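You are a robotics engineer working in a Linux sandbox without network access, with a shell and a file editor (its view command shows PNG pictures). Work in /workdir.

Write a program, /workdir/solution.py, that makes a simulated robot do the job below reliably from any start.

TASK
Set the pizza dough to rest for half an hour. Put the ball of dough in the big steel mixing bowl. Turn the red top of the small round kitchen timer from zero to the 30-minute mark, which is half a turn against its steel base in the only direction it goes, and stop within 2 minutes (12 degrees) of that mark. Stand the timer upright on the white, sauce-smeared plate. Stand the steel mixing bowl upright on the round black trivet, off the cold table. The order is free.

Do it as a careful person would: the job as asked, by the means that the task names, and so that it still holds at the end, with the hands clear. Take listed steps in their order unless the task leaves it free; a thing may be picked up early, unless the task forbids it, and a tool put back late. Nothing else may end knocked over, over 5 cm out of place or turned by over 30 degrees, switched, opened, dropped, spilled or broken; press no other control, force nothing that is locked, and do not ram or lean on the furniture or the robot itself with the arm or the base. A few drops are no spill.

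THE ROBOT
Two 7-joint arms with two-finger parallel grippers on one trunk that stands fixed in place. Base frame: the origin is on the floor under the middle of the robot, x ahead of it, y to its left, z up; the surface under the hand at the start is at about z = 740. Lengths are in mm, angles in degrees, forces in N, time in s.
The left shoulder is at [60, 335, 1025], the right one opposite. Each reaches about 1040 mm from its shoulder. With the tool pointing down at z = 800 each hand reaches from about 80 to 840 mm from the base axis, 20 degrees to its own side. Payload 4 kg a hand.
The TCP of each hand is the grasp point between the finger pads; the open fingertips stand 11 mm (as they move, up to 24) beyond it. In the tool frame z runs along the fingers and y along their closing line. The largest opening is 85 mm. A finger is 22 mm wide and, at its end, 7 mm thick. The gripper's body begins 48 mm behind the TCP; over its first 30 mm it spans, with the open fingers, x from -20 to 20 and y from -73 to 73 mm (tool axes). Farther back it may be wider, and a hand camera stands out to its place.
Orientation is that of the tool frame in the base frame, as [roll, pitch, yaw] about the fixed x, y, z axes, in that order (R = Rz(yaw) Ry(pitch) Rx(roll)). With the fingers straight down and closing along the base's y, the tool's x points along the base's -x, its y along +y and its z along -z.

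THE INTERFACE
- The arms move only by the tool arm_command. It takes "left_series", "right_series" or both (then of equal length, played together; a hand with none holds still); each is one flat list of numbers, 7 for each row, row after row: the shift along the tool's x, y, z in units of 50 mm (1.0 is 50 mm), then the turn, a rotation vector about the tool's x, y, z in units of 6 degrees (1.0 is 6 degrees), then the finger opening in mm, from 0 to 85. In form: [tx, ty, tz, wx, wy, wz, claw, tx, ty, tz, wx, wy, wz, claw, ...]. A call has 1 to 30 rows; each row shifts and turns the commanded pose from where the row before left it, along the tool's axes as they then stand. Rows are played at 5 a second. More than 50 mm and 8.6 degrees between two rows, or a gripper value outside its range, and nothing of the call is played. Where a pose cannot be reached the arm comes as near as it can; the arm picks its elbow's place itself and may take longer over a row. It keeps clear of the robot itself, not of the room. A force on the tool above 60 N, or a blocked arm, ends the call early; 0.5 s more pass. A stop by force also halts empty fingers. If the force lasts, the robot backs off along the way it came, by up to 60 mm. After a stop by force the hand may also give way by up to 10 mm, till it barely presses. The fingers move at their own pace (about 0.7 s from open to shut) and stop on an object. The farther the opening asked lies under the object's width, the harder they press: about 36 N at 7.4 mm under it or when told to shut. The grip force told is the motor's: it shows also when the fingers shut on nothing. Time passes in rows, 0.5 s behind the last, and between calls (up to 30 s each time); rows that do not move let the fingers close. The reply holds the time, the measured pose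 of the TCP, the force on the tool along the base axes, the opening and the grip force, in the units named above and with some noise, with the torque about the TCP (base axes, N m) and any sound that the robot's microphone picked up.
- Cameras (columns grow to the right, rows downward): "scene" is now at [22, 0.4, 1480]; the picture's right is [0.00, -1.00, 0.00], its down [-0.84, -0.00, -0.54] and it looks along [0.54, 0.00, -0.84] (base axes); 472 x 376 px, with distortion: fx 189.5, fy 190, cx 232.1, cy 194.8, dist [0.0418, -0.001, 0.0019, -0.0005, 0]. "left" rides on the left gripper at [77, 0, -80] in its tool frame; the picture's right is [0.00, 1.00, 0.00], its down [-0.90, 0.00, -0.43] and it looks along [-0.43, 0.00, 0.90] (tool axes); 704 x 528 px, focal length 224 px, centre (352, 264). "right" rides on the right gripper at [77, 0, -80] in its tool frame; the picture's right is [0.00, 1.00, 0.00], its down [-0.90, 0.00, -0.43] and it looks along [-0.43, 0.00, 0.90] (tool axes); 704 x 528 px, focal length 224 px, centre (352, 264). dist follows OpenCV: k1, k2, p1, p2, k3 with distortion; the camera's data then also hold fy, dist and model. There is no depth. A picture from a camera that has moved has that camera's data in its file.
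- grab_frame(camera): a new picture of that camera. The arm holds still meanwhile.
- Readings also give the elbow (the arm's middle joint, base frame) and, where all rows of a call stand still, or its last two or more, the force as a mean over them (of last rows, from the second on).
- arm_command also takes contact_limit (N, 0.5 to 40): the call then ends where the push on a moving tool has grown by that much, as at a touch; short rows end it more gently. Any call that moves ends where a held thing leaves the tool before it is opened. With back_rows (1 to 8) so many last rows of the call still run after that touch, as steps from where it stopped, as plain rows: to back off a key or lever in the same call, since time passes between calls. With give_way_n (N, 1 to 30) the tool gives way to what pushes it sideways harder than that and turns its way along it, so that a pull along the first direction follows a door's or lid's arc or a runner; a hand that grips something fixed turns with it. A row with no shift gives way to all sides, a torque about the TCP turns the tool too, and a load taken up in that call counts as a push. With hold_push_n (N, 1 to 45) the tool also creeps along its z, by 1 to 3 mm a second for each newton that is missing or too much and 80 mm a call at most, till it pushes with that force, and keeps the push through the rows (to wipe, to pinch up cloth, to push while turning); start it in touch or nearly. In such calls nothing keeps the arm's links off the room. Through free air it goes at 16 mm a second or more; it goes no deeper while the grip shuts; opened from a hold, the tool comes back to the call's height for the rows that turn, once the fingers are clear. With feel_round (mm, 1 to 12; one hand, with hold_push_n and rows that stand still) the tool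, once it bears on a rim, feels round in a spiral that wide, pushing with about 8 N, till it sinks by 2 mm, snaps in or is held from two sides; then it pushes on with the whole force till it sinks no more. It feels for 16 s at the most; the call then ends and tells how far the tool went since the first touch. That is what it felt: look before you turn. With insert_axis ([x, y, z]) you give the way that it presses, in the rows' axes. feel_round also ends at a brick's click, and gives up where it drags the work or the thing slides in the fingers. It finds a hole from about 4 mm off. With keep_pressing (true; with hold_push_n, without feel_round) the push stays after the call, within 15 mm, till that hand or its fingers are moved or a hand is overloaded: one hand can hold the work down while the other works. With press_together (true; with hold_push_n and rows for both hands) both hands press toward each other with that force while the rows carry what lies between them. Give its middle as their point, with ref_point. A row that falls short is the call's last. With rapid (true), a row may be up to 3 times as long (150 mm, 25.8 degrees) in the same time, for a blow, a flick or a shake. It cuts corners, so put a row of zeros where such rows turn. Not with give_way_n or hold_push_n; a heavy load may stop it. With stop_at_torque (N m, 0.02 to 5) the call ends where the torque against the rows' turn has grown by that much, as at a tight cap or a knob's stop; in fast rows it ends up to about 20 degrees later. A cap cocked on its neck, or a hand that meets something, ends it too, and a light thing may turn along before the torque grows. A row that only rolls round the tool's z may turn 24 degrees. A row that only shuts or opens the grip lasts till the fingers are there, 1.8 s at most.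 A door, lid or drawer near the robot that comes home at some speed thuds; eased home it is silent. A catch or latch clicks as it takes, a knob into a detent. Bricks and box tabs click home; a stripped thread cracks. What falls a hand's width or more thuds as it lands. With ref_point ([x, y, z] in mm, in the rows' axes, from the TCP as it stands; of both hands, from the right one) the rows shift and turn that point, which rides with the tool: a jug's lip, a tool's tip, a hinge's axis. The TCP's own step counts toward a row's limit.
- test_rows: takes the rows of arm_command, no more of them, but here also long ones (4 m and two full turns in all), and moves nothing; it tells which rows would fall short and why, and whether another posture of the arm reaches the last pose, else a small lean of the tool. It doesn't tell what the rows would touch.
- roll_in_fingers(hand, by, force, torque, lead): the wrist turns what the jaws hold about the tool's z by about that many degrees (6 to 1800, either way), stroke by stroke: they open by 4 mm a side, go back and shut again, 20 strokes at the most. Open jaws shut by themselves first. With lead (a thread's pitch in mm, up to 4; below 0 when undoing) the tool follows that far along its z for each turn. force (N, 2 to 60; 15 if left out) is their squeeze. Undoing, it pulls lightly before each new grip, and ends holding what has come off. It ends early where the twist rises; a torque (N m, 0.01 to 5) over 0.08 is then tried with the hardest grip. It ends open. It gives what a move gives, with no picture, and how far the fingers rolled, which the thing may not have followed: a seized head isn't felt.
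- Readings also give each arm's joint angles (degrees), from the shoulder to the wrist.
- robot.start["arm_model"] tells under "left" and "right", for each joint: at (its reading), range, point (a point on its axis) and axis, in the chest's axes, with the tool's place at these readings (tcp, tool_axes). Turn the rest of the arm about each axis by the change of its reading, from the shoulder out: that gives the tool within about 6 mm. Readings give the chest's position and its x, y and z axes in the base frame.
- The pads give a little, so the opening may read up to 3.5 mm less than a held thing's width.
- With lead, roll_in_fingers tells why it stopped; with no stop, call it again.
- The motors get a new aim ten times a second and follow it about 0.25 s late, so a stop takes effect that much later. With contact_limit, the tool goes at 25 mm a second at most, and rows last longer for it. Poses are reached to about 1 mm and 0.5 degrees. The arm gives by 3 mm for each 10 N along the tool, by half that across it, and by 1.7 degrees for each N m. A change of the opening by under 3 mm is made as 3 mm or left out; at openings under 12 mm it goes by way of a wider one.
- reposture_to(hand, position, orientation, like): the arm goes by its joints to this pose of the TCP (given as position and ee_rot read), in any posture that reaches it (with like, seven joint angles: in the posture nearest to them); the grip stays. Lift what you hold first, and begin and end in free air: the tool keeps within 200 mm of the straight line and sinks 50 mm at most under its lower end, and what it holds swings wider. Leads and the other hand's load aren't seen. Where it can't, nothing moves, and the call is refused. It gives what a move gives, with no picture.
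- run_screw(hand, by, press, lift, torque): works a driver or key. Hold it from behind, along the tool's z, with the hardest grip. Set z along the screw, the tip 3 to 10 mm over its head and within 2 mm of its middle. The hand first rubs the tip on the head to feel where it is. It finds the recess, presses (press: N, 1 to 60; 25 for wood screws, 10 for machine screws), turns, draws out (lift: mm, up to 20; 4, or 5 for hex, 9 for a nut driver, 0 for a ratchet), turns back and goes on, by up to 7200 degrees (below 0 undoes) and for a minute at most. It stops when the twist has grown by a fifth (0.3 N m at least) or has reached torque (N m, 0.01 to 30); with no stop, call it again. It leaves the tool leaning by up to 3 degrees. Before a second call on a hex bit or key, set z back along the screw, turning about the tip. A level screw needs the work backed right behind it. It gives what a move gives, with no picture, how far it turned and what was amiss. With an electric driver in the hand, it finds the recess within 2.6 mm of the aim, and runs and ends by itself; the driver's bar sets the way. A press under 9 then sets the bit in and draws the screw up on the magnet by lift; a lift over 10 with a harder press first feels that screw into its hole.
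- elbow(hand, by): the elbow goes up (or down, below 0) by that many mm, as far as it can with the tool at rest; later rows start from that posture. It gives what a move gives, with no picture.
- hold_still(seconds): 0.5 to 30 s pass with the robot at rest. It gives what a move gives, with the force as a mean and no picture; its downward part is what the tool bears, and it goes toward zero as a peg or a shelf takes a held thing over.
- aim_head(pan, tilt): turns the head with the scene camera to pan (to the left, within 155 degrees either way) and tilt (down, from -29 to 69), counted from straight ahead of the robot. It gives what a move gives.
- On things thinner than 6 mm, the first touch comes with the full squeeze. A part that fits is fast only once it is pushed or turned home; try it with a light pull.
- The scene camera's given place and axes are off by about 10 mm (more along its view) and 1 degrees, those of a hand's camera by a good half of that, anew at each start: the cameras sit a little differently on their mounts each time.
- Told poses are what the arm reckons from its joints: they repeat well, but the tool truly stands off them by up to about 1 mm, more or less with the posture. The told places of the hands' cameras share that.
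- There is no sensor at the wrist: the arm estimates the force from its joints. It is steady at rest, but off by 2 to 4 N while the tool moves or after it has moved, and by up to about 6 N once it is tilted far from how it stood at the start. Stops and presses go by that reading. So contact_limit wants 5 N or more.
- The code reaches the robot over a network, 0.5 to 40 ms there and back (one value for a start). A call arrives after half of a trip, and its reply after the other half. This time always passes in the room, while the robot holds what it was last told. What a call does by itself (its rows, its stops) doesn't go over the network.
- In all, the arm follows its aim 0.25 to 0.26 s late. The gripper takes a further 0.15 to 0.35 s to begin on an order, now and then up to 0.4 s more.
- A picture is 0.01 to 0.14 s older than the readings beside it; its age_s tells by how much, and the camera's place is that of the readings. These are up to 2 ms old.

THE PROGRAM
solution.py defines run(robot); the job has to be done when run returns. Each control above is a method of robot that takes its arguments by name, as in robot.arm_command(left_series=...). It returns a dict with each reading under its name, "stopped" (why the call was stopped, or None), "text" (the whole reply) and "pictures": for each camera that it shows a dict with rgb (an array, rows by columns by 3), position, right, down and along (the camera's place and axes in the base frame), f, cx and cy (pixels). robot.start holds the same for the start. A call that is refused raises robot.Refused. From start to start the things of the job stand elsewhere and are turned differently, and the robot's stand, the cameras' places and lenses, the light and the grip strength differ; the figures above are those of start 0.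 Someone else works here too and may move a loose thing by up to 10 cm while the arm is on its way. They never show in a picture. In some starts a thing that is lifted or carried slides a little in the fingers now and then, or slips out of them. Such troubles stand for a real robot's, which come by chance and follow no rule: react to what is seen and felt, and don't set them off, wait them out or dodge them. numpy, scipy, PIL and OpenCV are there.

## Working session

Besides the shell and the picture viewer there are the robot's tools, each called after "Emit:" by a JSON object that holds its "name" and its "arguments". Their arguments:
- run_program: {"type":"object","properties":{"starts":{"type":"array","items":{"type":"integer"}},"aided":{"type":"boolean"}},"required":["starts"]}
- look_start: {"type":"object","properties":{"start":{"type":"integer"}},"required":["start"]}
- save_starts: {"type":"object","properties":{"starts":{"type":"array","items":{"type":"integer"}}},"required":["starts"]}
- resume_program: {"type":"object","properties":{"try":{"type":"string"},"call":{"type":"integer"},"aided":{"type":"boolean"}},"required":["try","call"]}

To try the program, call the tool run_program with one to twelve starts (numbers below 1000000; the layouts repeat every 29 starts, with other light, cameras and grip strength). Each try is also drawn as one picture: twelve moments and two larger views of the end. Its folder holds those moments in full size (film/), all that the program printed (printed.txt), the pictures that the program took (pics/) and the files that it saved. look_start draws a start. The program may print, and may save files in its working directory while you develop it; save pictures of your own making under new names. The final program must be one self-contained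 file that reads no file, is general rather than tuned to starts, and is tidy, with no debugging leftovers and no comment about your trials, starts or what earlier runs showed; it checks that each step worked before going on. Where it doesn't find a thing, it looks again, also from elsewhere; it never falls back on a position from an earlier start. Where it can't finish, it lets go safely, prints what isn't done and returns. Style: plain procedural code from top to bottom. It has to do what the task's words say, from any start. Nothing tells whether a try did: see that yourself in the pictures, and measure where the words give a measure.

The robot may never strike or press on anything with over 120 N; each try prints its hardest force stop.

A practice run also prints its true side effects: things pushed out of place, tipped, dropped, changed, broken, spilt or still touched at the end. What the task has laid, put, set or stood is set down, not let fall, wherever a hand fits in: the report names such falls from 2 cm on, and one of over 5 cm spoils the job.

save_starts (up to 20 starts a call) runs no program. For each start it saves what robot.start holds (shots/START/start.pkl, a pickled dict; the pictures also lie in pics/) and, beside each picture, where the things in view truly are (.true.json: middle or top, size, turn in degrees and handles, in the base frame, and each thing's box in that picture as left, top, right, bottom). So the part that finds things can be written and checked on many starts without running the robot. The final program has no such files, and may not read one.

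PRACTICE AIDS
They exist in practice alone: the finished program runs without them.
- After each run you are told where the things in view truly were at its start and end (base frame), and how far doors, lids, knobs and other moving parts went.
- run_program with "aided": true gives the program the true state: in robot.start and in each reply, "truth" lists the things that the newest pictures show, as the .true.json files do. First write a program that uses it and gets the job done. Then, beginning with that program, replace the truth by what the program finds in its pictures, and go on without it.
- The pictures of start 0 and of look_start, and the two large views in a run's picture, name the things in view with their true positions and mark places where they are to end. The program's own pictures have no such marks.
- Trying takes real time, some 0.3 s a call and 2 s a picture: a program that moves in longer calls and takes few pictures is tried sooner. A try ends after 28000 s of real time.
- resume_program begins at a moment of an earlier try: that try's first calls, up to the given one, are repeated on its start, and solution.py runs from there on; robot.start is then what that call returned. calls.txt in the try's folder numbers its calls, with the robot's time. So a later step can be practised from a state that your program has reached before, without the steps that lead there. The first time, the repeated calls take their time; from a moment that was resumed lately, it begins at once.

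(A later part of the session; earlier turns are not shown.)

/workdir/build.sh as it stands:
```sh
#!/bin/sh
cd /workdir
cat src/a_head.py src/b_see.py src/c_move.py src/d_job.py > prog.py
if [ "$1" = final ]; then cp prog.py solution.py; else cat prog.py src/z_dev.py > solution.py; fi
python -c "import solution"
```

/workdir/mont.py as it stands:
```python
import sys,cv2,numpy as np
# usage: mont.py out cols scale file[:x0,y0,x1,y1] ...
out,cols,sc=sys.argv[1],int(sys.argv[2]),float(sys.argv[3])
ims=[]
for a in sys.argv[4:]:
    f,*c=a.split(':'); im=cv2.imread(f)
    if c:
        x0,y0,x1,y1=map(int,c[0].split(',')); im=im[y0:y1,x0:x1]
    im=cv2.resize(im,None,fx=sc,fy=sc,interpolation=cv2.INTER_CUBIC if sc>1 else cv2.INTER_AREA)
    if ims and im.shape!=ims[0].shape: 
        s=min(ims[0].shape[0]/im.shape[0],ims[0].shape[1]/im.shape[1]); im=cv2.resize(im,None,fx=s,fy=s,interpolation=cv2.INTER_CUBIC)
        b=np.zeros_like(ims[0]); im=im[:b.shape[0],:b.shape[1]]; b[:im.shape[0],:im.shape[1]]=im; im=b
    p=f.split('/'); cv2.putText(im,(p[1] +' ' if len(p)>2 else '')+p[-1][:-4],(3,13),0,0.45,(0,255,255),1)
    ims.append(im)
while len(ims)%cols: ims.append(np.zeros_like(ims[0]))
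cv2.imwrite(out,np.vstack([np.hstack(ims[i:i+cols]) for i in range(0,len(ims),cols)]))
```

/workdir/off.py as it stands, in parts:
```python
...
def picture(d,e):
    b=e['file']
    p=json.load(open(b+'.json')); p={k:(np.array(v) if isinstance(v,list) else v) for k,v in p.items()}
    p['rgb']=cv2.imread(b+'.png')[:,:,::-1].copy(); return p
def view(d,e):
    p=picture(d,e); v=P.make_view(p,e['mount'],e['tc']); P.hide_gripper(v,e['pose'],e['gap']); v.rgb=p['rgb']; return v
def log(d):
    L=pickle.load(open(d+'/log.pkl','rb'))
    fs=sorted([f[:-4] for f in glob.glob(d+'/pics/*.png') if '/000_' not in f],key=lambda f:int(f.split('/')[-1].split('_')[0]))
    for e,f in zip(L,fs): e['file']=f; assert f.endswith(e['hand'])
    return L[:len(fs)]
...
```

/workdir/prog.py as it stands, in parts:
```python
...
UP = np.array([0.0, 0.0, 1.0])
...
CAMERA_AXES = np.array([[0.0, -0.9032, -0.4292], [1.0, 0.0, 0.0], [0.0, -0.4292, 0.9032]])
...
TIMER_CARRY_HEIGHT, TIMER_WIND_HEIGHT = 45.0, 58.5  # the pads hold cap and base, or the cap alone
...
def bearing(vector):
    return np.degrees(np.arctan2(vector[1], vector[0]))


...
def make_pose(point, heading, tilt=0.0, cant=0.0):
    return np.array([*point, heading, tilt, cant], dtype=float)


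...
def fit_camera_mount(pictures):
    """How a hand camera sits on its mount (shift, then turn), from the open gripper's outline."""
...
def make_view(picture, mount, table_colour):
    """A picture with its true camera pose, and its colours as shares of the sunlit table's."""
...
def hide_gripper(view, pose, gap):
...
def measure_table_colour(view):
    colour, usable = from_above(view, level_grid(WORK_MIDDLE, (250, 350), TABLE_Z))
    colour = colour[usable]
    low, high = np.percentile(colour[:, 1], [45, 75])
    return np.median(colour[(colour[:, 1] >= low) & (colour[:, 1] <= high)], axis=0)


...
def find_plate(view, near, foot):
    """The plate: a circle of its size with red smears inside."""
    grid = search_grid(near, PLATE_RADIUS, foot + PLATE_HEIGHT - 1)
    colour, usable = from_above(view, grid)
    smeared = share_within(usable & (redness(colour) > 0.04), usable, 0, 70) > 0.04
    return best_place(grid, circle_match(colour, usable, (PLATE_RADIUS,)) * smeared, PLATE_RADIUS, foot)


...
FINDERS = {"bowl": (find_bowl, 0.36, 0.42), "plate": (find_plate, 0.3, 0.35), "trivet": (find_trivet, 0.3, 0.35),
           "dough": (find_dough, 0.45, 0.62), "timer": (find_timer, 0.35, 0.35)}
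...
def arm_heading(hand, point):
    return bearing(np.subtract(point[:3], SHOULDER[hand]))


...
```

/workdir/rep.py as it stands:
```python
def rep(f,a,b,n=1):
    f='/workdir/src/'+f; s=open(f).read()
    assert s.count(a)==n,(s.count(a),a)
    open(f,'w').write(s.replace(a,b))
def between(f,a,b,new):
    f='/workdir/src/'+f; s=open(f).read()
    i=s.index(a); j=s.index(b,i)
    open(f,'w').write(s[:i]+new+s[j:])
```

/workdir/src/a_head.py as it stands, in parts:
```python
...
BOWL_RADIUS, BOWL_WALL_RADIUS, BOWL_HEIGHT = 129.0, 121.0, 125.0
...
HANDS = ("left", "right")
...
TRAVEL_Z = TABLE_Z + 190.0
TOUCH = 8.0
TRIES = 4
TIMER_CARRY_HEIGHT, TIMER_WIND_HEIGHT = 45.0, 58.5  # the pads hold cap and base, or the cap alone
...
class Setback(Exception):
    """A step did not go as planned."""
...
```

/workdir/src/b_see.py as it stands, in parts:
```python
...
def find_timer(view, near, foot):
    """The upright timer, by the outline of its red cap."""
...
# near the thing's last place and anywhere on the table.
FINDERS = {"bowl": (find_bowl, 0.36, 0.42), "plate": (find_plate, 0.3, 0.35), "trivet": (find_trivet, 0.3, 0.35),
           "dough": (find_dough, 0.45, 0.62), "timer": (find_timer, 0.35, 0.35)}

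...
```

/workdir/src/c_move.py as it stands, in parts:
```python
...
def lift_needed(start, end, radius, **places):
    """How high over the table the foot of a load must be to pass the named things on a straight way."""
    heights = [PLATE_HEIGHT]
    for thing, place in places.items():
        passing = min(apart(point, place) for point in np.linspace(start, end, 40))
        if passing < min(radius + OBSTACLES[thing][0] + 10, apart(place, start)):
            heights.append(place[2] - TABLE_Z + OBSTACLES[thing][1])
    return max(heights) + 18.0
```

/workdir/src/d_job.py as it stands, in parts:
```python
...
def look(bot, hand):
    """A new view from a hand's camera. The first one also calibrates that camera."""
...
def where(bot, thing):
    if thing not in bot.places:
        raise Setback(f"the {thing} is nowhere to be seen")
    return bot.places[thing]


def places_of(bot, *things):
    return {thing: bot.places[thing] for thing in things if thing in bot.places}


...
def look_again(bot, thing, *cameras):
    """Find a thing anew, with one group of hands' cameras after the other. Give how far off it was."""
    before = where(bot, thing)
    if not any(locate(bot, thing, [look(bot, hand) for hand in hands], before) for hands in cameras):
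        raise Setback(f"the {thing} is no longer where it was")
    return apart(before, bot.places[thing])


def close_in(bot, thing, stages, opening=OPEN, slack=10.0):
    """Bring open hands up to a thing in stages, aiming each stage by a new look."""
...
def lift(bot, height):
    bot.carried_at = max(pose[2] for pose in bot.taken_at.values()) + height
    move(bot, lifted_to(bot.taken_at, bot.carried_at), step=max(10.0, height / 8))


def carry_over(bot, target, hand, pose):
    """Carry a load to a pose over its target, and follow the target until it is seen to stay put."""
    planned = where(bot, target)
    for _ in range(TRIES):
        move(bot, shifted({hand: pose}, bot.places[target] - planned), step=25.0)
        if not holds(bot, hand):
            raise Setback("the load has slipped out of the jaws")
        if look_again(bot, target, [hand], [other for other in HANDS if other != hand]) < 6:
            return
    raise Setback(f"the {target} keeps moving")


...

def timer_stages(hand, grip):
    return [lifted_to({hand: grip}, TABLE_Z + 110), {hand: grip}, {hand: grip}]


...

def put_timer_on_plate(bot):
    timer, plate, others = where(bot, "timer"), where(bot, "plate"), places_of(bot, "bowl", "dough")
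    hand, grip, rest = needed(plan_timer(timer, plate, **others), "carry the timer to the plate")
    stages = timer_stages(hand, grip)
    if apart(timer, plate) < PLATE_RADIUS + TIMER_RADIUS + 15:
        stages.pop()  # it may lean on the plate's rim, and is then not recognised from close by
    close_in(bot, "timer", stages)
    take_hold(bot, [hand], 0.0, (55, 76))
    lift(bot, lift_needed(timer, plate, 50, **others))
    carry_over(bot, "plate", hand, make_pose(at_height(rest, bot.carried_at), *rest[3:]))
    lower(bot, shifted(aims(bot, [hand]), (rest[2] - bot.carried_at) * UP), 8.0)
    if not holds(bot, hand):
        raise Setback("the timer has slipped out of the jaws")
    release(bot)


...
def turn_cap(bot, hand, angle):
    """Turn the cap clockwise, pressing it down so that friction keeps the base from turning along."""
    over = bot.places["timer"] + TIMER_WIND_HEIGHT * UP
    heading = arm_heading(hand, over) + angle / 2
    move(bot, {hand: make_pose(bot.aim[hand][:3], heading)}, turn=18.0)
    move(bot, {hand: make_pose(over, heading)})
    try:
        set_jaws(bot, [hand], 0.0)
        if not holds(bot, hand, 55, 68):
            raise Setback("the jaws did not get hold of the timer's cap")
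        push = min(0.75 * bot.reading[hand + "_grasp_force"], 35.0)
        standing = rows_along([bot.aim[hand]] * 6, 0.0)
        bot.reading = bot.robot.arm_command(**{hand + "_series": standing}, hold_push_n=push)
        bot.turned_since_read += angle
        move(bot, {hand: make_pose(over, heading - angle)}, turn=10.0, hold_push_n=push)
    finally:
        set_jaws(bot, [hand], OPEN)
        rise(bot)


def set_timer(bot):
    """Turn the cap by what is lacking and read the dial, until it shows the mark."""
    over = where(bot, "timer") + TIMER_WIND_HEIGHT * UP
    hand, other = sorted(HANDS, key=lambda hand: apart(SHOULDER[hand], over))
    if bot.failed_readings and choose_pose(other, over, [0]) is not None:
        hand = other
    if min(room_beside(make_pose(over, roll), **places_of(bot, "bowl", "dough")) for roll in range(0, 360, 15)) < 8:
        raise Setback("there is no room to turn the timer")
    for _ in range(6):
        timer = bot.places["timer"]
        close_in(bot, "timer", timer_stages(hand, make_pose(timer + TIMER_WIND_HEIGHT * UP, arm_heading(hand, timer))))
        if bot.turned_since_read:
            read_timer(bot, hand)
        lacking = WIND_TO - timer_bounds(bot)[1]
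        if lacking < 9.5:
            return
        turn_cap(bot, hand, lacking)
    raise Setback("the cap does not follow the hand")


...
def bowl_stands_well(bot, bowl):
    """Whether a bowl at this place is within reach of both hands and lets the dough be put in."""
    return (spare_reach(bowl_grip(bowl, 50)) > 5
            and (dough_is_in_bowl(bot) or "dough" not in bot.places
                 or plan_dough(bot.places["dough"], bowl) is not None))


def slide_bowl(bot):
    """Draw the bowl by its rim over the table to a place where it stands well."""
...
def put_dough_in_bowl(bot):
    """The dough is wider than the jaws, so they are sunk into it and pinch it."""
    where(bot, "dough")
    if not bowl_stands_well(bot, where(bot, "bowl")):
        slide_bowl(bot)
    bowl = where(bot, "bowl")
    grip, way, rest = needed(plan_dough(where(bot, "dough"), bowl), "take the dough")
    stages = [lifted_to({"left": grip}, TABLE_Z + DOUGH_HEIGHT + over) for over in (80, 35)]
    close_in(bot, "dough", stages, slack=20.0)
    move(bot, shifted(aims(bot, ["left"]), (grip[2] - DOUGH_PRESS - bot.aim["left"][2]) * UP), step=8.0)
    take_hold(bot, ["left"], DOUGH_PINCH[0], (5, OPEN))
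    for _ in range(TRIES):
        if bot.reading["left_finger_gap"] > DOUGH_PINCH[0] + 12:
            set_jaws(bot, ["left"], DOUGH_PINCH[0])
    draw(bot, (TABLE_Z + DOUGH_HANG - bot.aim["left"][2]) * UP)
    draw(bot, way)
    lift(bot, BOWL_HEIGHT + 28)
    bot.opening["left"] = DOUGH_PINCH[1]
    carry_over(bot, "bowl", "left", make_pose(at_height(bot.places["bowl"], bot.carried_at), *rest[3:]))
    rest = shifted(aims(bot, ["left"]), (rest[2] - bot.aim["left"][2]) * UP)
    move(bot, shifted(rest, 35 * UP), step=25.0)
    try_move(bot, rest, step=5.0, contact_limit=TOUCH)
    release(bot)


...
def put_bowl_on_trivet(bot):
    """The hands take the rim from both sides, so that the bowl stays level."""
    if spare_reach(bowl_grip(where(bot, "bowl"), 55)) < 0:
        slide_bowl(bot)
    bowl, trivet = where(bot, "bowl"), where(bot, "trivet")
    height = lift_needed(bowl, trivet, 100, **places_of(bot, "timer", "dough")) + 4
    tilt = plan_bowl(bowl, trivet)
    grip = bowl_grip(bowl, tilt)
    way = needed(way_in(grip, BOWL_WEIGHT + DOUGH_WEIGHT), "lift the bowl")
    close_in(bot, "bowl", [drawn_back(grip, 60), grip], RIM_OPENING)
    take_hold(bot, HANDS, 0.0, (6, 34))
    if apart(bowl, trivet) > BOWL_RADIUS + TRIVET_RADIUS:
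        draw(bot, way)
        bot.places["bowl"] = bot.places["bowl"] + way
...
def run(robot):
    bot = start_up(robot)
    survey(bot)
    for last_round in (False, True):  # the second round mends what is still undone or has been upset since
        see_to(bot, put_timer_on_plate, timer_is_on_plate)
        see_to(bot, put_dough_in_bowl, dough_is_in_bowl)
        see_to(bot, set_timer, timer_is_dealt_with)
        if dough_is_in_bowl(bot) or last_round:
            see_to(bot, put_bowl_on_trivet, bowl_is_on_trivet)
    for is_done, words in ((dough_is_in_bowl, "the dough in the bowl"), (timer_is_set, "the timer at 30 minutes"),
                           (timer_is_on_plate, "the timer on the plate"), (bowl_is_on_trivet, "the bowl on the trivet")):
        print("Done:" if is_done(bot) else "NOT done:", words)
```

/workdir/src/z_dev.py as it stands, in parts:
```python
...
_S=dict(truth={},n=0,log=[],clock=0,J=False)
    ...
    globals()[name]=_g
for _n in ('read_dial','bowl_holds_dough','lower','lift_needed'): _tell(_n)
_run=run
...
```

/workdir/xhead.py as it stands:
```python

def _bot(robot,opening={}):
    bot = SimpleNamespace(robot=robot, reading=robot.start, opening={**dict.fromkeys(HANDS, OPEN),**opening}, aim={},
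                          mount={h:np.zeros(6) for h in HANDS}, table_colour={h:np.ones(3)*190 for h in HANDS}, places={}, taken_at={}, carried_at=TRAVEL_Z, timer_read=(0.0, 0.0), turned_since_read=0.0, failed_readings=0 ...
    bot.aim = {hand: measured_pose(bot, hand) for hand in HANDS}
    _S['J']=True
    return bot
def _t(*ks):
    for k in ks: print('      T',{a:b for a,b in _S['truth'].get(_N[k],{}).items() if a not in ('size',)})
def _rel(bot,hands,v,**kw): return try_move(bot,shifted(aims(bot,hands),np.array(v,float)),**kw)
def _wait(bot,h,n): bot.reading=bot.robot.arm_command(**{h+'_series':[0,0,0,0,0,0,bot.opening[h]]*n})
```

```bash
cd /workdir && python - <<'EOF'
from rep import *
rep('d_job.py','''        timer = bot.places["timer"]
        close_in(bot, "timer", timer_stages(hand, make_pose(timer + TIMER_WIND_HEIGHT * UP, arm_heading(hand, timer))))
''','''        over = bot.places["timer"] + TIMER_WIND_HEIGHT * UP
        close_in(bot, "timer", timer_stages(hand, make_pose(over, arm_heading(hand, over))))
''')
rep('d_job.py','''    for is_done, words in ((dough_is_in_bowl, "the dough in the bowl"), (timer_is_set, "the timer at 30 minutes"),
                           (timer_is_on_plate, "the timer on the plate"), (bowl_is_on_trivet, "the bowl on the trivet")):
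''','''    goals = {"the dough in the bowl": dough_is_in_bowl, "the timer at 30 minutes": timer_is_set,
             "the timer on the plate": timer_is_on_plate, "the bowl on the trivet": bowl_is_on_trivet}
    for words, is_done in goals.items():
''')
rep('d_job.py','''def timer_stages(hand, grip):
''','''def timer_stages(hand, grip):
    """Above the timer, astride it, and astride it again after a look from there."""
''')
rep('d_job.py','''    where(bot, "dough")
    if not bowl_stands_well(bot, where(bot, "bowl")):
        slide_bowl(bot)
''','''    if "dough" in bot.places and not bowl_stands_well(bot, where(bot, "bowl")):
        slide_bowl(bot)
''')
EOF
./build.sh final
```

```text
(no output)
```

Emit:
{"name": "run_program", "arguments": {"starts": [1027,2048,3040,4029,5045,6004,7037,8030,9004,10013,11025,12041]}}

```text
start 1027: the program ran to its end; ended at 241 s after 160 calls; force stops 0; side effects: none; picture: runs/024_start1027/film.png
truly, at the start (base frame, mm): dough ball middle [870.0, 50.0, 765.0]; steel mixing bowl middle [764.0, 311.0, 802.0], turned 72.0 degrees; dial middle [513.0, 212.0, 788.0], turned to 0.0 degrees (shut 0.0, open 355.0); kitchen timer middle [513.0, 212.0, 757.0], turned -91.0 degrees; side plate middle [620.0, 25.0, 750.0], turned 174.0 degrees; trivet middle [850.0, -130.0, 749.0], turned -90.0 degrees
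truly, at the end (base frame, mm): dough ball middle [848.0, -131.0, 790.0]; steel mixing bowl middle [854.0, -127.0, 820.0], turned 72.0 degrees; dial middle [634.0, 22.0, 794.0], turned to 176.6 degrees (shut 0.0, open 355.0); kitchen timer middle [634.0, 22.0, 763.0], turned -132.0 degrees; side plate middle [620.0, 25.0, 750.0], turned 174.0 degrees; trivet middle [850.0, -130.0, 749.0], turned -90.0 degrees; kitchen scale tare button middle [754.0, -375.0, 759.0], slid to -0.0 (shut 0.0, open 2.0)
truly, parts that move: dial turns from 0 (shut) to 355 (open) degrees: 0 at the start, 0 to 183.5 on the way, 176.6 at the end; kitchen scale tare button slides from 0 (shut) to 2 (open) mm: -0 at the start, -0 to -0 on the way, -0 at the end
Setback in put_timer_on_plate: the timer is no longer where it was
Done: the dough in the bowl
Done: the timer at 30 minutes
Done: the timer on the plate
Done: the bowl on the trivet

start 2048: the program ran to its end; ended at 177 s after 107 calls; force stops 0; side effects: none; picture: runs/024_start2048/film.png
truly, at the start (base frame, mm): dough ball middle [870.0, 0.0, 765.0]; steel mixing bowl middle [754.0, 211.0, 802.0], turned 178.0 degrees; dial middle [700.0, 11.0, 788.0], turned to 0.0 degrees (shut 0.0, open 355.0); kitchen timer middle [700.0, 11.0, 757.0], turned 161.0 degrees; side plate middle [578.0, -296.0, 750.0], turned -177.0 degrees; trivet middle [850.0, -180.0, 749.0], turned -90.0 degrees
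truly, at the end (base frame, mm): dough ball middle [837.0, -173.0, 794.0]; steel mixing bowl middle [850.0, -176.0, 820.0], turned 177.0 degrees; dial middle [581.0, -294.0, 794.0], turned to 174.7 degrees (shut 0.0, open 355.0); kitchen timer middle [581.0, -294.0, 763.0], turned 93.0 degrees; side plate middle [578.0, -296.0, 750.0], turned -177.0 degrees; trivet middle [850.0, -180.0, 749.0], turned -90.0 degrees
truly, parts that move: dial turns from 0 (shut) to 355 (open) degrees: 0 at the start, 0 to 181.3 on the way, 174.7 at the end; kitchen scale tare button slides from 0 (shut) to 2 (open) mm: -0 at the start, -0 to -0 on the way, -0 at the end
Done: the dough in the bowl
Done: the timer at 30 minutes
Done: the timer on the plate
Done: the bowl on the trivet

start 3040: the program ran to its end; ended at 190 s after 120 calls; force stops 0; side effects: none; picture: runs/024_start3040/film.png
truly, at the start (base frame, mm): dough ball middle [770.0, 0.0, 765.0]; steel mixing bowl middle [747.0, 199.0, 802.0], turned 0.0 degrees; dial middle [510.0, 113.0, 788.0], turned to 0.0 degrees (shut 0.0, open 355.0); kitchen timer middle [510.0, 113.0, 757.0], turned -146.0 degrees; side plate middle [470.0, -268.0, 750.0], turned -118.0 degrees; trivet middle [750.0, -180.0, 749.0], turned -90.0 degrees
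truly, at the end (base frame, mm): dough ball middle [740.0, -172.0, 792.0]; steel mixing bowl middle [747.0, -179.0, 820.0], turned 1.0 degrees; dial middle [475.0, -267.0, 794.0], turned to 177.7 degrees (shut 0.0, open 355.0); kitchen timer middle [475.0, -267.0, 763.0], turned 136.0 degrees; side plate middle [470.0, -268.0, 750.0], turned -118.0 degrees; trivet middle [750.0, -180.0, 749.0], turned -90.0 degrees; kitchen scale tare button middle [654.0, -425.0, 759.0], slid to -0.0 (shut 0.0, open 2.0); kitchen scale middle [740.0, -370.0, 749.0], turned -90.0 degrees
truly, parts that move: dial turns from 0 (shut) to 355 (open) degrees: 0 at the start, 0 to 183.9 on the way, 177.7 at the end; kitchen scale tare button slides from 0 (shut) to 2 (open) mm: -0 at the start, -0 to -0 on the way, -0 at the end
Done: the dough in the bowl
Done: the timer at 30 minutes
Done: the timer on the plate
Done: the bowl on the trivet

start 4029: the program ran to its end; ended at 173 s after 106 calls; force stops 0; side effects: none; picture: runs/024_start4029/film.png
truly, at the start (base frame, mm): dough ball middle [770.0, 0.0, 765.0]; steel mixing bowl middle [679.0, 272.0, 802.0], turned -109.0 degrees; dial middle [416.0, 45.0, 788.0], turned to 0.0 degrees (shut 0.0, open 355.0); kitchen timer middle [416.0, 45.0, 757.0], turned 173.0 degrees; side plate middle [474.0, -361.0, 750.0], turned 114.0 degrees; trivet middle [750.0, -180.0, 749.0], turned -90.0 degrees
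truly, at the end (base frame, mm): dough ball middle [743.0, -183.0, 789.0]; steel mixing bowl middle [747.0, -183.0, 820.0], turned -107.0 degrees; dial middle [480.0, -364.0, 794.0], turned to 179.4 degrees (shut 0.0, open 355.0); kitchen timer middle [480.0, -364.0, 763.0], turned 121.0 degrees; side plate middle [474.0, -361.0, 750.0], turned 114.0 degrees; trivet middle [750.0, -180.0, 749.0], turned -90.0 degrees; kitchen scale tare button middle [654.0, -425.0, 759.0], slid to -0.0 (shut 0.0, open 2.0); kitchen scale middle [740.0, -370.0, 749.0], turned -90.0 degrees
truly, parts that move: dial turns from 0 (shut) to 355 (open) degrees: 0 at the start, 0 to 185.7 on the way, 179.4 at the end; kitchen scale tare button slides from 0 (shut) to 2 (open) mm: -0 at the start, -0 to -0 on the way, -0 at the end
Done: the dough in the bowl
Done: the timer at 30 minutes
Done: the timer on the plate
Done: the bowl on the trivet

start 5045: the program ran to its end; ended at 202 s after 136 calls; force stops 0; side effects: none; picture: runs/024_start5045/film.png
truly, at the start (base frame, mm): dough ball middle [820.0, 0.0, 765.0]; steel mixing bowl middle [802.0, 338.0, 802.0], turned 88.0 degrees; dial middle [518.0, -24.0, 788.0], turned to 0.0 degrees (shut 0.0, open 355.0); kitchen timer middle [518.0, -24.0, 757.0], turned -160.0 degrees; side plate middle [535.0, -195.0, 750.0], turned 170.0 degrees; trivet middle [817.0, -162.0, 749.0], turned 90.0 degrees
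truly, at the end (base frame, mm): dough ball middle [813.0, -169.0, 790.0]; steel mixing bowl middle [818.0, -166.0, 820.0], turned 90.0 degrees; dial middle [540.0, -190.0, 794.0], turned to 179.0 degrees (shut 0.0, open 355.0); kitchen timer middle [540.0, -190.0, 763.0], turned 179.0 degrees; side plate middle [535.0, -195.0, 750.0], turned 170.0 degrees; trivet middle [817.0, -162.0, 749.0], turned 90.0 degrees; kitchen scale tare button middle [704.0, -425.0, 759.0], slid to -0.0 (shut 0.0, open 2.0)
truly, parts that move: dial turns from 0 (shut) to 355 (open) degrees: 0 at the start, 0 to 185.4 on the way, 179 at the end; kitchen scale tare button slides from 0 (shut) to 2 (open) mm: -0 at the start, -0 to -0 on the way, -0 at the end
Done: the dough in the bowl
Done: the timer at 30 minutes
Done: the timer on the plate
Done: the bowl on the trivet

start 6004: the program ran to its end; ended at 169 s after 103 calls; force stops 0; side effects: none; picture: runs/024_start6004/film.png
truly, at the start (base frame, mm): dough ball middle [820.0, 0.0, 765.0]; steel mixing bowl middle [681.0, 279.0, 802.0], turned 67.0 degrees; dial middle [607.0, -45.0, 788.0], turned to 0.0 degrees (shut 0.0, open 355.0); kitchen timer middle [607.0, -45.0, 757.0], turned 24.0 degrees; side plate middle [561.0, -339.0, 750.0], turned 90.0 degrees; trivet middle [842.0, -161.0, 749.0], turned 6.0 degrees
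truly, at the end (base frame, mm): dough ball middle [839.0, -161.0, 789.0]; steel mixing bowl middle [842.0, -157.0, 820.0], turned 70.0 degrees; dial middle [562.0, -339.0, 794.0], turned to 180.3 degrees (shut 0.0, open 355.0); kitchen timer middle [562.0, -339.0, 763.0], turned -6.0 degrees; side plate middle [561.0, -339.0, 750.0], turned 90.0 degrees; trivet middle [842.0, -161.0, 749.0], turned 6.0 degrees; kitchen scale tare button middle [704.0, -425.0, 759.0], slid to -0.0 (shut 0.0, open 2.0)
truly, parts that move: dial turns from 0 (shut) to 355 (open) degrees: 0 at the start, 0 to 186.7 on the way, 180.3 at the end; kitchen scale tare button slides from 0 (shut) to 2 (open) mm: -0 at the start, -0 to -0 on the way, -0 at the end
Done: the dough in the bowl
Done: the timer at 30 minutes
Done: the timer on the plate
Done: the bowl on the trivet

start 7037: the program ran to its end; ended at 283 s after 207 calls; force stops 0; side effects: plate tipped; plate on the floor; plate was pushed out of place; picture: runs/024_start7037/film.png
truly, at the start (base frame, mm): dough ball middle [870.0, -50.0, 765.0]; steel mixing bowl middle [772.0, 242.0, 802.0], turned -4.0 degrees; dial middle [658.0, -27.0, 788.0], turned to 0.0 degrees (shut 0.0, open 355.0); kitchen timer middle [658.0, -27.0, 757.0], turned 125.0 degrees; side plate middle [580.0, -299.0, 750.0], turned -165.0 degrees; trivet middle [850.0, -230.0, 749.0], turned -90.0 degrees
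truly, at the end (base frame, mm): dough ball middle [831.0, -226.0, 792.0]; steel mixing bowl middle [843.0, -225.0, 820.0], turned -4.0 degrees; dial middle [599.0, -272.0, 788.0], turned to 180.0 degrees (shut 0.0, open 355.0); kitchen timer middle [599.0, -272.0, 757.0], turned 96.0 degrees; side plate middle [527.0, -737.0, 10.0], turned 147.0 degrees; trivet middle [850.0, -230.0, 749.0], turned -90.0 degrees
truly, parts that move: dial turns from 0 (shut) to 355 (open) degrees: 0 at the start, 0 to 187.9 on the way, 180 at the end; kitchen scale tare button slides from 0 (shut) to 2 (open) mm: -0 at the start, -0 to -0 on the way, -0 at the end
Setback in put_timer_on_plate: the plate keeps moving
Setback in put_timer_on_plate: the plate keeps moving
Setback in put_timer_on_plate: the plate is nowhere to be seen
Setback in put_timer_on_plate: the plate is nowhere to be seen
Setback in put_timer_on_plate: there is no safe way to carry the timer to the plate
Setback in put_timer_on_plate: there is no safe way to carry the timer to the plate
Setback in put_timer_on_plate: there is no safe way to carry the timer to the plate
Setback in put_timer_on_plate: there is no safe way to carry the timer to the plate
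Done: the dough in the bowl
Done: the timer at 30 minutes
NOT done: the timer on the plate
Done: the bowl on the trivet

start 8030: the program ran to its end; ended at 170 s after 104 calls; force stops 0; side effects: none; picture: runs/024_start8030/film.png
truly, at the start (base frame, mm): dough ball middle [870.0, -50.0, 765.0]; steel mixing bowl middle [793.0, 287.0, 802.0], turned 64.0 degrees; dial middle [566.0, 47.0, 788.0], turned to 0.0 degrees (shut 0.0, open 355.0); kitchen timer middle [566.0, 47.0, 757.0], turned -108.0 degrees; side plate middle [580.0, -232.0, 750.0], turned -9.0 degrees; trivet middle [808.0, -222.0, 749.0], turned 83.0 degrees
truly, at the end (base frame, mm): dough ball middle [798.0, -224.0, 791.0]; steel mixing bowl middle [806.0, -221.0, 820.0], turned 61.0 degrees; dial middle [584.0, -230.0, 794.0], turned to 176.9 degrees (shut 0.0, open 355.0); kitchen timer middle [584.0, -230.0, 763.0], turned -139.0 degrees; side plate middle [580.0, -232.0, 750.0], turned -9.0 degrees; trivet middle [808.0, -222.0, 749.0], turned 83.0 degrees
truly, parts that move: dial turns from 0 (shut) to 355 (open) degrees: 0 at the start, 0 to 183.4 on the way, 176.9 at the end; kitchen scale tare button slides from 0 (shut) to 2 (open) mm: -0 at the start, -0 to -0 on the way, -0 at the end
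Done: the dough in the bowl
Done: the timer at 30 minutes
Done: the timer on the plate
Done: the bowl on the trivet

start 9004: the program ran to its end; ended at 169 s after 105 calls; force stops 0; side effects: none; picture: runs/024_start9004/film.png
truly, at the start (base frame, mm): dough ball middle [820.0, 50.0, 765.0]; steel mixing bowl middle [699.0, 273.0, 802.0], turned -7.0 degrees; dial middle [665.0, 28.0, 788.0], turned to 0.0 degrees (shut 0.0, open 355.0); kitchen timer middle [665.0, 28.0, 757.0], turned 104.0 degrees; side plate middle [499.0, -247.0, 750.0], turned 87.0 degrees; trivet middle [800.0, -130.0, 749.0], turned -90.0 degrees
truly, at the end (base frame, mm): dough ball middle [796.0, -141.0, 789.0]; steel mixing bowl middle [800.0, -136.0, 820.0], turned 1.0 degrees; dial middle [504.0, -248.0, 794.0], turned to 178.4 degrees (shut 0.0, open 355.0); kitchen timer middle [504.0, -248.0, 763.0], turned 93.0 degrees; side plate middle [499.0, -247.0, 750.0], turned 87.0 degrees; trivet middle [800.0, -130.0, 749.0], turned -90.0 degrees; kitchen scale tare button middle [704.0, -375.0, 759.0], slid to -0.0 (shut 0.0, open 2.0)
truly, parts that move: dial turns from 0 (shut) to 355 (open) degrees: 0 at the start, 0 to 184.7 on the way, 178.4 at the end; kitchen scale tare button slides from 0 (shut) to 2 (open) mm: -0 at the start, -0 to -0 on the way, -0 at the end
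Done: the dough in the bowl
Done: the timer at 30 minutes
Done: the timer on the plate
Done: the bowl on the trivet

start 10013: the program ran to its end; ended at 199 s after 134 calls; force stops 0; side effects: none; picture: runs/024_start10013/film.png
truly, at the start (base frame, mm): dough ball middle [770.0, -50.0, 765.0]; steel mixing bowl middle [666.0, 198.0, 802.0], turned -32.0 degrees; dial middle [592.0, -42.0, 788.0], turned to 0.0 degrees (shut 0.0, open 355.0); kitchen timer middle [592.0, -42.0, 757.0], turned 170.0 degrees; side plate middle [450.0, -245.0, 750.0], turned 82.0 degrees; trivet middle [750.0, -230.0, 749.0], turned -90.0 degrees
truly, at the end (base frame, mm): dough ball middle [744.0, -230.0, 790.0]; steel mixing bowl middle [747.0, -229.0, 820.0], turned -34.0 degrees; dial middle [443.0, -245.0, 794.0], turned to 176.1 degrees (shut 0.0, open 355.0); kitchen timer middle [443.0, -245.0, 763.0], turned 134.0 degrees; side plate middle [450.0, -245.0, 750.0], turned 82.0 degrees; trivet middle [750.0, -230.0, 749.0], turned -90.0 degrees; kitchen scale tare button middle [654.0, -475.0, 759.0], slid to -0.0 (shut 0.0, open 2.0); kitchen scale middle [740.0, -420.0, 749.0], turned -90.0 degrees
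truly, parts that move: dial turns from 0 (shut) to 355 (open) degrees: 0 at the start, 0 to 182 on the way, 176.1 at the end; kitchen scale tare button slides from 0 (shut) to 2 (open) mm: -0 at the start, -0 to -0 on the way, -0 at the end
Done: the dough in the bowl
Done: the timer at 30 minutes
Done: the timer on the plate
Done: the bowl on the trivet

start 11025: the program ran to its end; ended at 238 s after 158 calls; force stops 0; side effects: none; picture: runs/024_start11025/film.png
truly, at the start (base frame, mm): dough ball middle [770.0, -50.0, 765.0]; steel mixing bowl middle [719.0, 242.0, 802.0], turned 174.0 degrees; dial middle [594.0, -18.0, 788.0], turned to 0.0 degrees (shut 0.0, open 355.0); kitchen timer middle [594.0, -18.0, 757.0], turned 135.0 degrees; side plate middle [440.0, -364.0, 750.0], turned 84.0 degrees; trivet middle [750.0, -230.0, 749.0], turned -90.0 degrees
truly, at the end (base frame, mm): dough ball middle [743.0, -233.0, 789.0]; steel mixing bowl middle [746.0, -233.0, 820.0], turned 175.0 degrees; dial middle [445.0, -372.0, 794.0], turned to 178.2 degrees (shut 0.0, open 355.0); kitchen timer middle [445.0, -372.0, 763.0], turned 152.0 degrees; side plate middle [437.0, -370.0, 750.0], turned 84.0 degrees; trivet middle [750.0, -230.0, 749.0], turned -90.0 degrees; kitchen scale tare button middle [654.0, -475.0, 759.0], slid to -0.0 (shut 0.0, open 2.0); kitchen scale middle [740.0, -420.0, 749.0], turned -90.0 degrees
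truly, parts that move: dial turns from 0 (shut) to 355 (open) degrees: 0 at the start, 0 to 184.2 on the way, 178.2 at the end; kitchen scale tare button slides from 0 (shut) to 2 (open) mm: -0 at the start, -0 to -0 on the way, -0 at the end
Setback in put_timer_on_plate: the timer is no longer where it was
Setback in put_timer_on_plate: stopped in row 15 (right hand): the held thing left the tool; the commanded pose is now the measured one
Done: the dough in the bowl
Done: the timer at 30 minutes
Done: the timer on the plate
Done: the bowl on the trivet

start 12041: the program ran to its end; ended at 186 s after 116 calls; force stops 0; side effects: none; picture: runs/024_start12041/film.png
truly, at the start (base frame, mm): dough ball middle [870.0, -50.0, 765.0]; steel mixing bowl middle [729.0, 226.0, 802.0], turned 25.0 degrees; dial middle [591.0, -40.0, 788.0], turned to 0.0 degrees (shut 0.0, open 355.0); kitchen timer middle [591.0, -40.0, 757.0], turned 104.0 degrees; side plate middle [566.0, -295.0, 750.0], turned -21.0 degrees; trivet middle [850.0, -230.0, 749.0], turned -90.0 degrees
truly, at the end (base frame, mm): dough ball middle [837.0, -230.0, 791.0]; steel mixing bowl middle [844.0, -227.0, 820.0], turned 21.0 degrees; dial middle [570.0, -293.0, 794.0], turned to 178.4 degrees (shut 0.0, open 355.0); kitchen timer middle [570.0, -293.0, 763.0], turned 99.0 degrees; side plate middle [566.0, -295.0, 750.0], turned -21.0 degrees; trivet middle [850.0, -230.0, 749.0], turned -90.0 degrees
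truly, parts that move: dial turns from 0 (shut) to 355 (open) degrees: 0 at the start, 0 to 184.9 on the way, 178.4 at the end; kitchen scale tare button slides from 0 (shut) to 2 (open) mm: -0 at the start, -0 to -0 on the way, -0 at the end
Setback in put_timer_on_plate: the timer is no longer where it was
Done: the dough in the bowl
Done: the timer at 30 minutes
Done: the timer on the plate
Done: the bowl on the trivet
```

```bash
cd /workdir && cp solution.py sol_v1.py && d=runs/024_start7037 && python mont.py /tmp/a.png 4 0.5 $(ls $d/pics/*right.png | sed -n '2,9p;10p;14,16p') && for f in $(ls $d/pics/*right.json | sed -n '5,9p'); do echo $f $(cut -c1-40 $f) $(grep -o '"along[^]]*' $f); done
```

```text
runs/024_start7037/pics/016_right.json {"position": [726.1, 8.7, 865.4], "right "along": [-0.3865, -0.198, -0.9008
runs/024_start7037/pics/022_right.json {"position": [657.1, -291.2, 904.8], "ri "along": [-0.4317, -0.0316, -0.9015
runs/024_start7037/pics/025_right.json {"position": [631.3, -416.7, 904.0], "ri "along": [-0.4319, -0.0329, -0.9013
runs/024_start7037/pics/027_right.json {"position": [614.6, -542.9, 903.1], "ri "along": [-0.431, -0.0306, -0.9018
runs/024_start7037/pics/029_right.json {"position": [600.6, -582.5, 903.5], "ri "along": [-0.4314, -0.0305, -0.9017
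```

View /tmp/a.png

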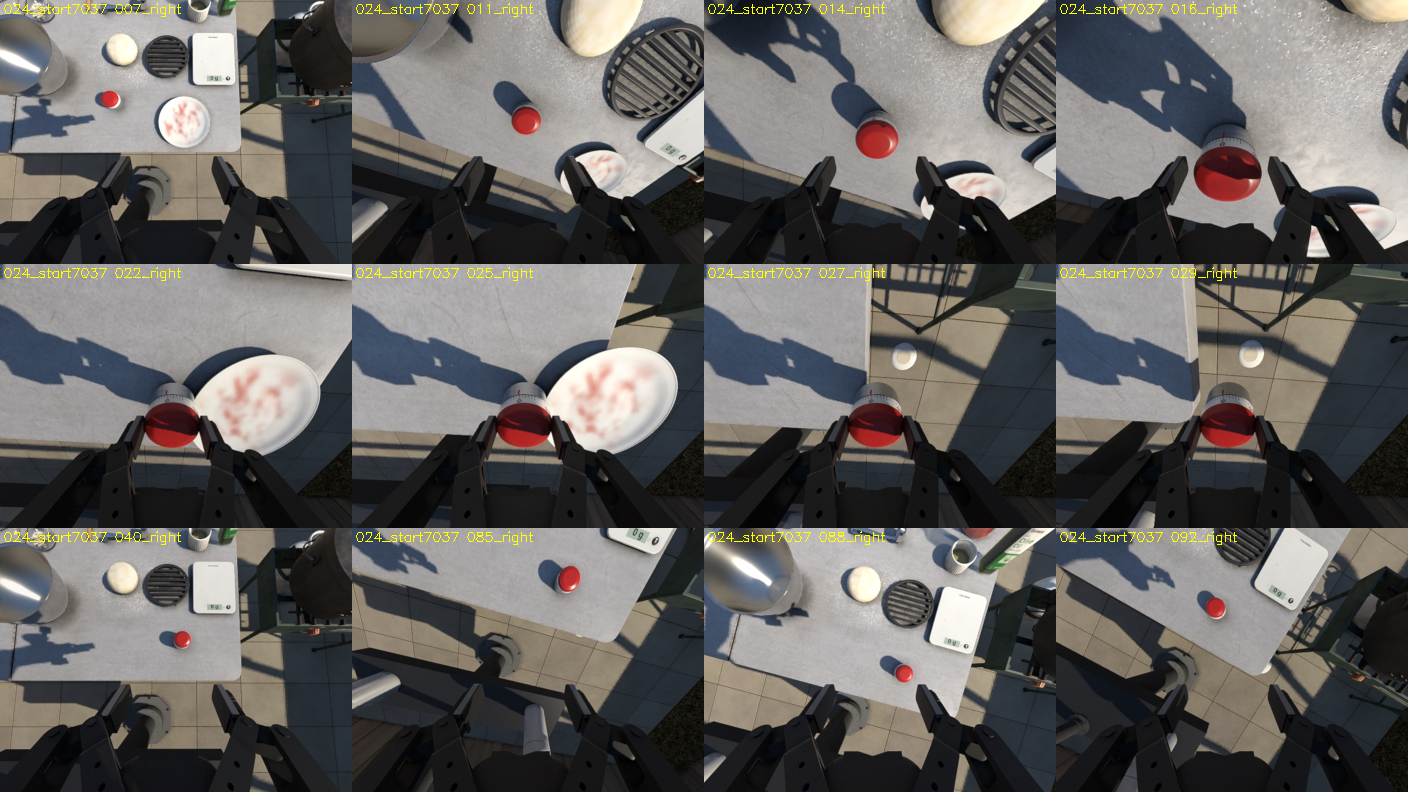

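```bash
cd /workdir && sed -n 13,17p runs/024_start7037/calls.txt | tr '\n' ';'; cat > x5.py <<'EOF'
def _run(robot):
    bot=_bot(robot,{'right':0.0}); _S['J']=False; hand='right'
    for i in range(4): _rel(bot,[hand],(0,0,15),step=16.)
    for v in (-40,-40,40,40)*3: _rel(bot,[hand],(0,v,0),step=25.)
    bot.robot.grab_frame(camera=hand)
EOF
./build.sh && cat xhead.py x5.py >> solution.py
```

```text
13 30.7 s arm_command;14 32.5 s arm_command;15 33.8 s arm_command;16 36.7 s arm_command;17 36.7 s grab_frame;
```

Emit:
{"name": "resume_program", "arguments": {"try": "024_start7037", "call": 14, "aided": true}}

```text
start 7037: the program ran to its end; ended at 47 s after 17 calls; force stops 0; side effects: timer/top is still touched; picture: runs/025_start7037/film.png
truly, at the start (base frame, mm): dough ball middle [870.0, -50.0, 765.0]; steel mixing bowl middle [772.0, 242.0, 802.0], turned -4.0 degrees; dial middle [658.0, -27.0, 788.0], turned to 0.0 degrees (shut 0.0, open 355.0); kitchen timer middle [658.0, -27.0, 757.0], turned 125.0 degrees; side plate middle [580.0, -299.0, 750.0], turned -165.0 degrees; trivet middle [850.0, -230.0, 749.0], turned -90.0 degrees
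truly, at the end (base frame, mm): dough ball middle [870.0, -50.0, 765.0]; steel mixing bowl middle [772.0, 242.0, 802.0], turned -4.0 degrees; dial middle [657.0, -27.0, 833.0], turned to 2.2 degrees (shut 0.0, open 355.0); kitchen timer middle [657.0, -27.0, 803.0], turned 128.0 degrees; side plate middle [580.0, -299.0, 750.0], turned -165.0 degrees; trivet middle [850.0, -230.0, 749.0], turned -90.0 degrees; sauce ladle middle [1070.0, -50.0, 770.0], turned -82.0 degrees; kitchen scale middle [840.0, -420.0, 749.0], turned -90.0 degrees
truly, parts that move: dial turns from 0 (shut) to 355 (open) degrees: 0 at the start, 0 to 2.4 on the way, 2.2 at the end; kitchen scale tare button slides from 0 (shut) to 2 (open) mm: -0 at the start, -0 to -0 on the way, -0 at the end
```

```bash
cd /workdir && grep "^#" runs/025*/printed.txt | sed -E 's/F\[[^]]*\]//' | cut -c1-110
```

```text
#1 t33.2  R [656.9 -26.1 799.6]  gap 61.2/5.0
#2 t33.9  R [657.1 -25.9 815.1]  gap 61.2/41.4
#3 t34.6  R [657.2 -25.8 830.1]  gap 61.2/41.4
#4 t35.3  R [657.2 -25.6 845.2]  gap 61.2/41.3
#5 t36.2  R [657.5 -65.6 845.7]  gap 61.2/41.7
#6 t37.3  R [ 658.  -106.3  846.1]  gap 61.2/41.1
#7 t38.2  R [658.5 -66.  845.2]  gap 61.2/42.0
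#8 t39.1  R [657.8 -26.1 845.4]  gap 61.2/41.4
#9 t40.0  R [658.2 -66.  845.7]  gap 61.2/41.8
#10 t40.9  R [ 658.  -106.2  846.1]  gap 61.2/41.6
#11 t41.9  R [658.  -65.8 845.9]  gap 61.2/41.3
#12 t42.8  R [657.8 -25.8 845.4]  gap 61.2/41.5
#13 t43.7  R [657.4 -65.1 845.9]  gap 61.2/41.5
#14 t44.8  R [ 658.  -105.9  845.9]  gap 61.2/41.4
#15 t45.7  R [657.7 -66.  845.3]  gap 61.2/41.2
#16 t46.6  R [657.4 -26.1 845.3]  gap 61.2/41.2
```

```bash
cd /workdir && cat > d8.py <<'EOF'
import off,glob,numpy as np,prog as P,json
np.set_printoptions(precision=2,suppress=True,linewidth=220)
R=np.arange(-8,33,4)
def hang(v,k,pl):
    s=np.array([P.FINDERS[k][0](v,pl,pl[2]-r)[0] for r in R]); return int(R[s.argmax()]),round(float(s.max()),2),round(float(s[:5].max()-s[5:].max()),2)
T=[];B=[];PS=[]
for d in sorted(glob.glob('runs/01[467]*')):
    L=off.log(d)
    e=next(e for e in L if e['who']=='look_again<carry_over<put_timer_on_plate'); v=off.view(d,e)
    T.append(hang(v,'timer',e['pose'][:3]-45*P.UP)); PS.append(P.find_plate(v,e['places']['plate'],740.)[0])
    e=next(e for e in L if e['who']=='look_again<put_bowl_on_trivet'); B.append(hang(off.view(d,e),'bowl',e['places']['bowl']))
print(np.array(T).T); print(np.array(B).T); print(np.sort(PS))
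for d,n in (('runs/024_start7037','022'),('runs/025_start7037',None)):
    pics=[off.picture(d,dict(file='runs/024_start7037/pics/'+x)) for x in ('000_right','007_right')]
    m=P.fit_camera_mount(pics); tc=P.measure_table_colour(P.make_view(pics[1],m,np.ones(3)))
    f=f'{d}/pics/{n}_right' if n else sorted(glob.glob(d+'/pics/*right.png'))[-1][:-4]
    p=off.picture(d,dict(file=f)); v=P.make_view(p,m,tc); A=np.column_stack([p['right'],p['down'],p['along']])@P.CAMERA_AXES.T
    pose=P.make_pose(p['position']-A@P.CAMERA_AT,P.bearing(A[:,0])); P.hide_gripper(v,pose,61); print(pose,hang(v,'timer',pose[:3]-45*P.UP))
EOF
python d8.py
```

```text
[[ 0.    0.    0.    0.    0.   -4.    4.    0.    0.    0.   -4.   -4.   -4.    0.    0.   -4.    0.    0.    0.    0.    0.   -4.    0.    4.    0.   -4.   -4.    0.   -4.    0.  ]
 [ 0.54  0.43  0.27  0.49  0.45  0.44  0.49  0.52  0.45  0.33  0.42  0.45  0.34  0.31  0.42  0.41  0.48  0.48  0.31  0.44  0.45  0.42  0.38  0.42  0.38  0.39  0.4   0.46  0.4   0.55]
 [ 0.93  0.63  0.44  0.64  0.76  0.86  0.62  0.59  0.68  0.66  0.82  0.75  0.81  0.45  0.78  0.9   0.61  0.55  0.78  0.83  0.58  0.9   0.78  0.57  0.76  0.75  0.78  0.99  0.64  0.8 ]]
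[[-4.    8.   28.   12.    8.   32.   -4.    0.   -4.    0.    4.    8.    4.    0.    0.   16.    8.    0.    4.    4.    4.   -8.    4.    0.    4.    8.    0.    0.    4.   16.  ]
 [ 0.44  0.46  0.42  0.4   0.5   0.42  0.49  0.42  0.41  0.49  0.49  0.48  0.51  0.47  0.48  0.38  0.45  0.48  0.49  0.47  0.5   0.47  0.43  0.42  0.46  0.5   0.47  0.49  0.45  0.46]
 [ 0.11  0.08 -0.01 -0.01  0.05 -0.    0.07  0.02  0.04  0.18  0.1   0.02  0.17  0.1   0.17 -0.01  0.05  0.14  0.07  0.11  0.13  0.12  0.08  0.01  0.1   0.08  0.13  0.15  0.11 -0.04]]
[0.43 0.46 0.46 0.46 0.47 0.47 0.48 0.49 0.49 0.49 0.5  0.5  0.5  0.51 0.51 0.52 0.52 0.53 0.54 0.54 0.55 0.55 0.55 0.56 0.56 0.56 0.58 0.58 0.59 0.61]
[ 579.98 -296.85  825.11    4.19    0.      0.  ] (24, 0.51, -0.86)
[656.86 -26.6  845.66  27.24   0.     0.  ] (12, 0.48, -0.21)
```

```bash
cd /workdir && for d in runs/01[467]*; do grep "lower ->" $d/printed.txt | awk '{printf "%.0f,", $3} END {printf " "}'; done; echo; python - <<'EOF'
from rep import *
rep('a_head.py','''TOUCH = 8.0
''','''CLEARANCE = 27.0  # under a carried load, which may slide down in the fingers
TOUCH = 8.0
''')
rep('c_move.py','return max(heights) + 18.0','return max(heights) + CLEARANCE')
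rep('d_job.py','**places_of(bot, "timer", "dough")) + 4','**places_of(bot, "timer", "dough"))')
rep('d_job.py','lift(bot, BOWL_HEIGHT + 28)','lift(bot, BOWL_HEIGHT + CLEARANCE)')
rep('d_job.py','''        if look_again(bot, target, [hand], [other for other in HANDS if other != hand]) < 6:
            return
''','''        moved = look_again(bot, target, [hand], [other for other in HANDS if other != hand])
        if moved < 6:
            return
        if moved > 108:
            raise Setback(f"the load may be pushing the {target} along")
''')
rep('d_job.py','''def put_timer_on_plate(bot):''','''def timer_slide(bot, hand):
    """How far the held timer is seen to have slid down in the fingers."""
    view, foot = look(bot, hand), bot.aim[hand][:3] - TIMER_CARRY_HEIGHT * UP
    return max(range(-8, 33, 4), key=lambda slide: find_timer(view, foot, foot[2] - slide)[0])


def put_timer_on_plate(bot):''')
rep('d_job.py','''    carry_over(bot, "plate", hand,''','''    if timer_slide(bot, hand) > 10:
        raise Setback("the timer has slid down in the jaws")
    carry_over(bot, "plate", hand,''')
rep('b_see.py','"plate": (find_plate, 0.3, 0.35), "trivet": (find_trivet, 0.3, 0.35),\n           "dough"','"plate": (find_plate, 0.35, 0.4), "trivet": (find_trivet, 0.3, 0.35),\n           "dough"')
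rep('z_dev.py',"'lift_needed')","'lift_needed','timer_slide')")
EOF
./build.sh; grep -h "plate #" runs/01[467]*/printed.txt | grep -v LOW | awk '$2 ~ /r$/ {print $3}' | sort | uniq -c | awk '{printf "%s:%s ", $2,$1}'
```

```text
2,-0, 1,-2, 2,1,4, 3,4, 41,3,4, 1,4, 6,2, 3,2, 1,3, 0,-1, -0,-0, 1,-1, -1,-0, 0,1, 1,-2, 1,7, 3,0, 2,-2, 0,-0, 1,-1, 1,-1, 4,0, 2,-1, 5,3, 1,-1, 2,2, 1,-0, 1,-0, 1,-1, 1,3, 
0.43:1 0.46:3 0.47:2 0.48:1 0.49:3 0.50:3 0.51:2 0.52:2 0.53:1 0.54:4 0.55:3 0.56:3 0.58:2 0.59:1 0.61:1 0.67:1 0.68:5 0.69:6 0.70:19 0.71:21 0.72:18 0.73:30 0.74:41 0.75:19 0.76:16 0.77:11 0.78:2 
```

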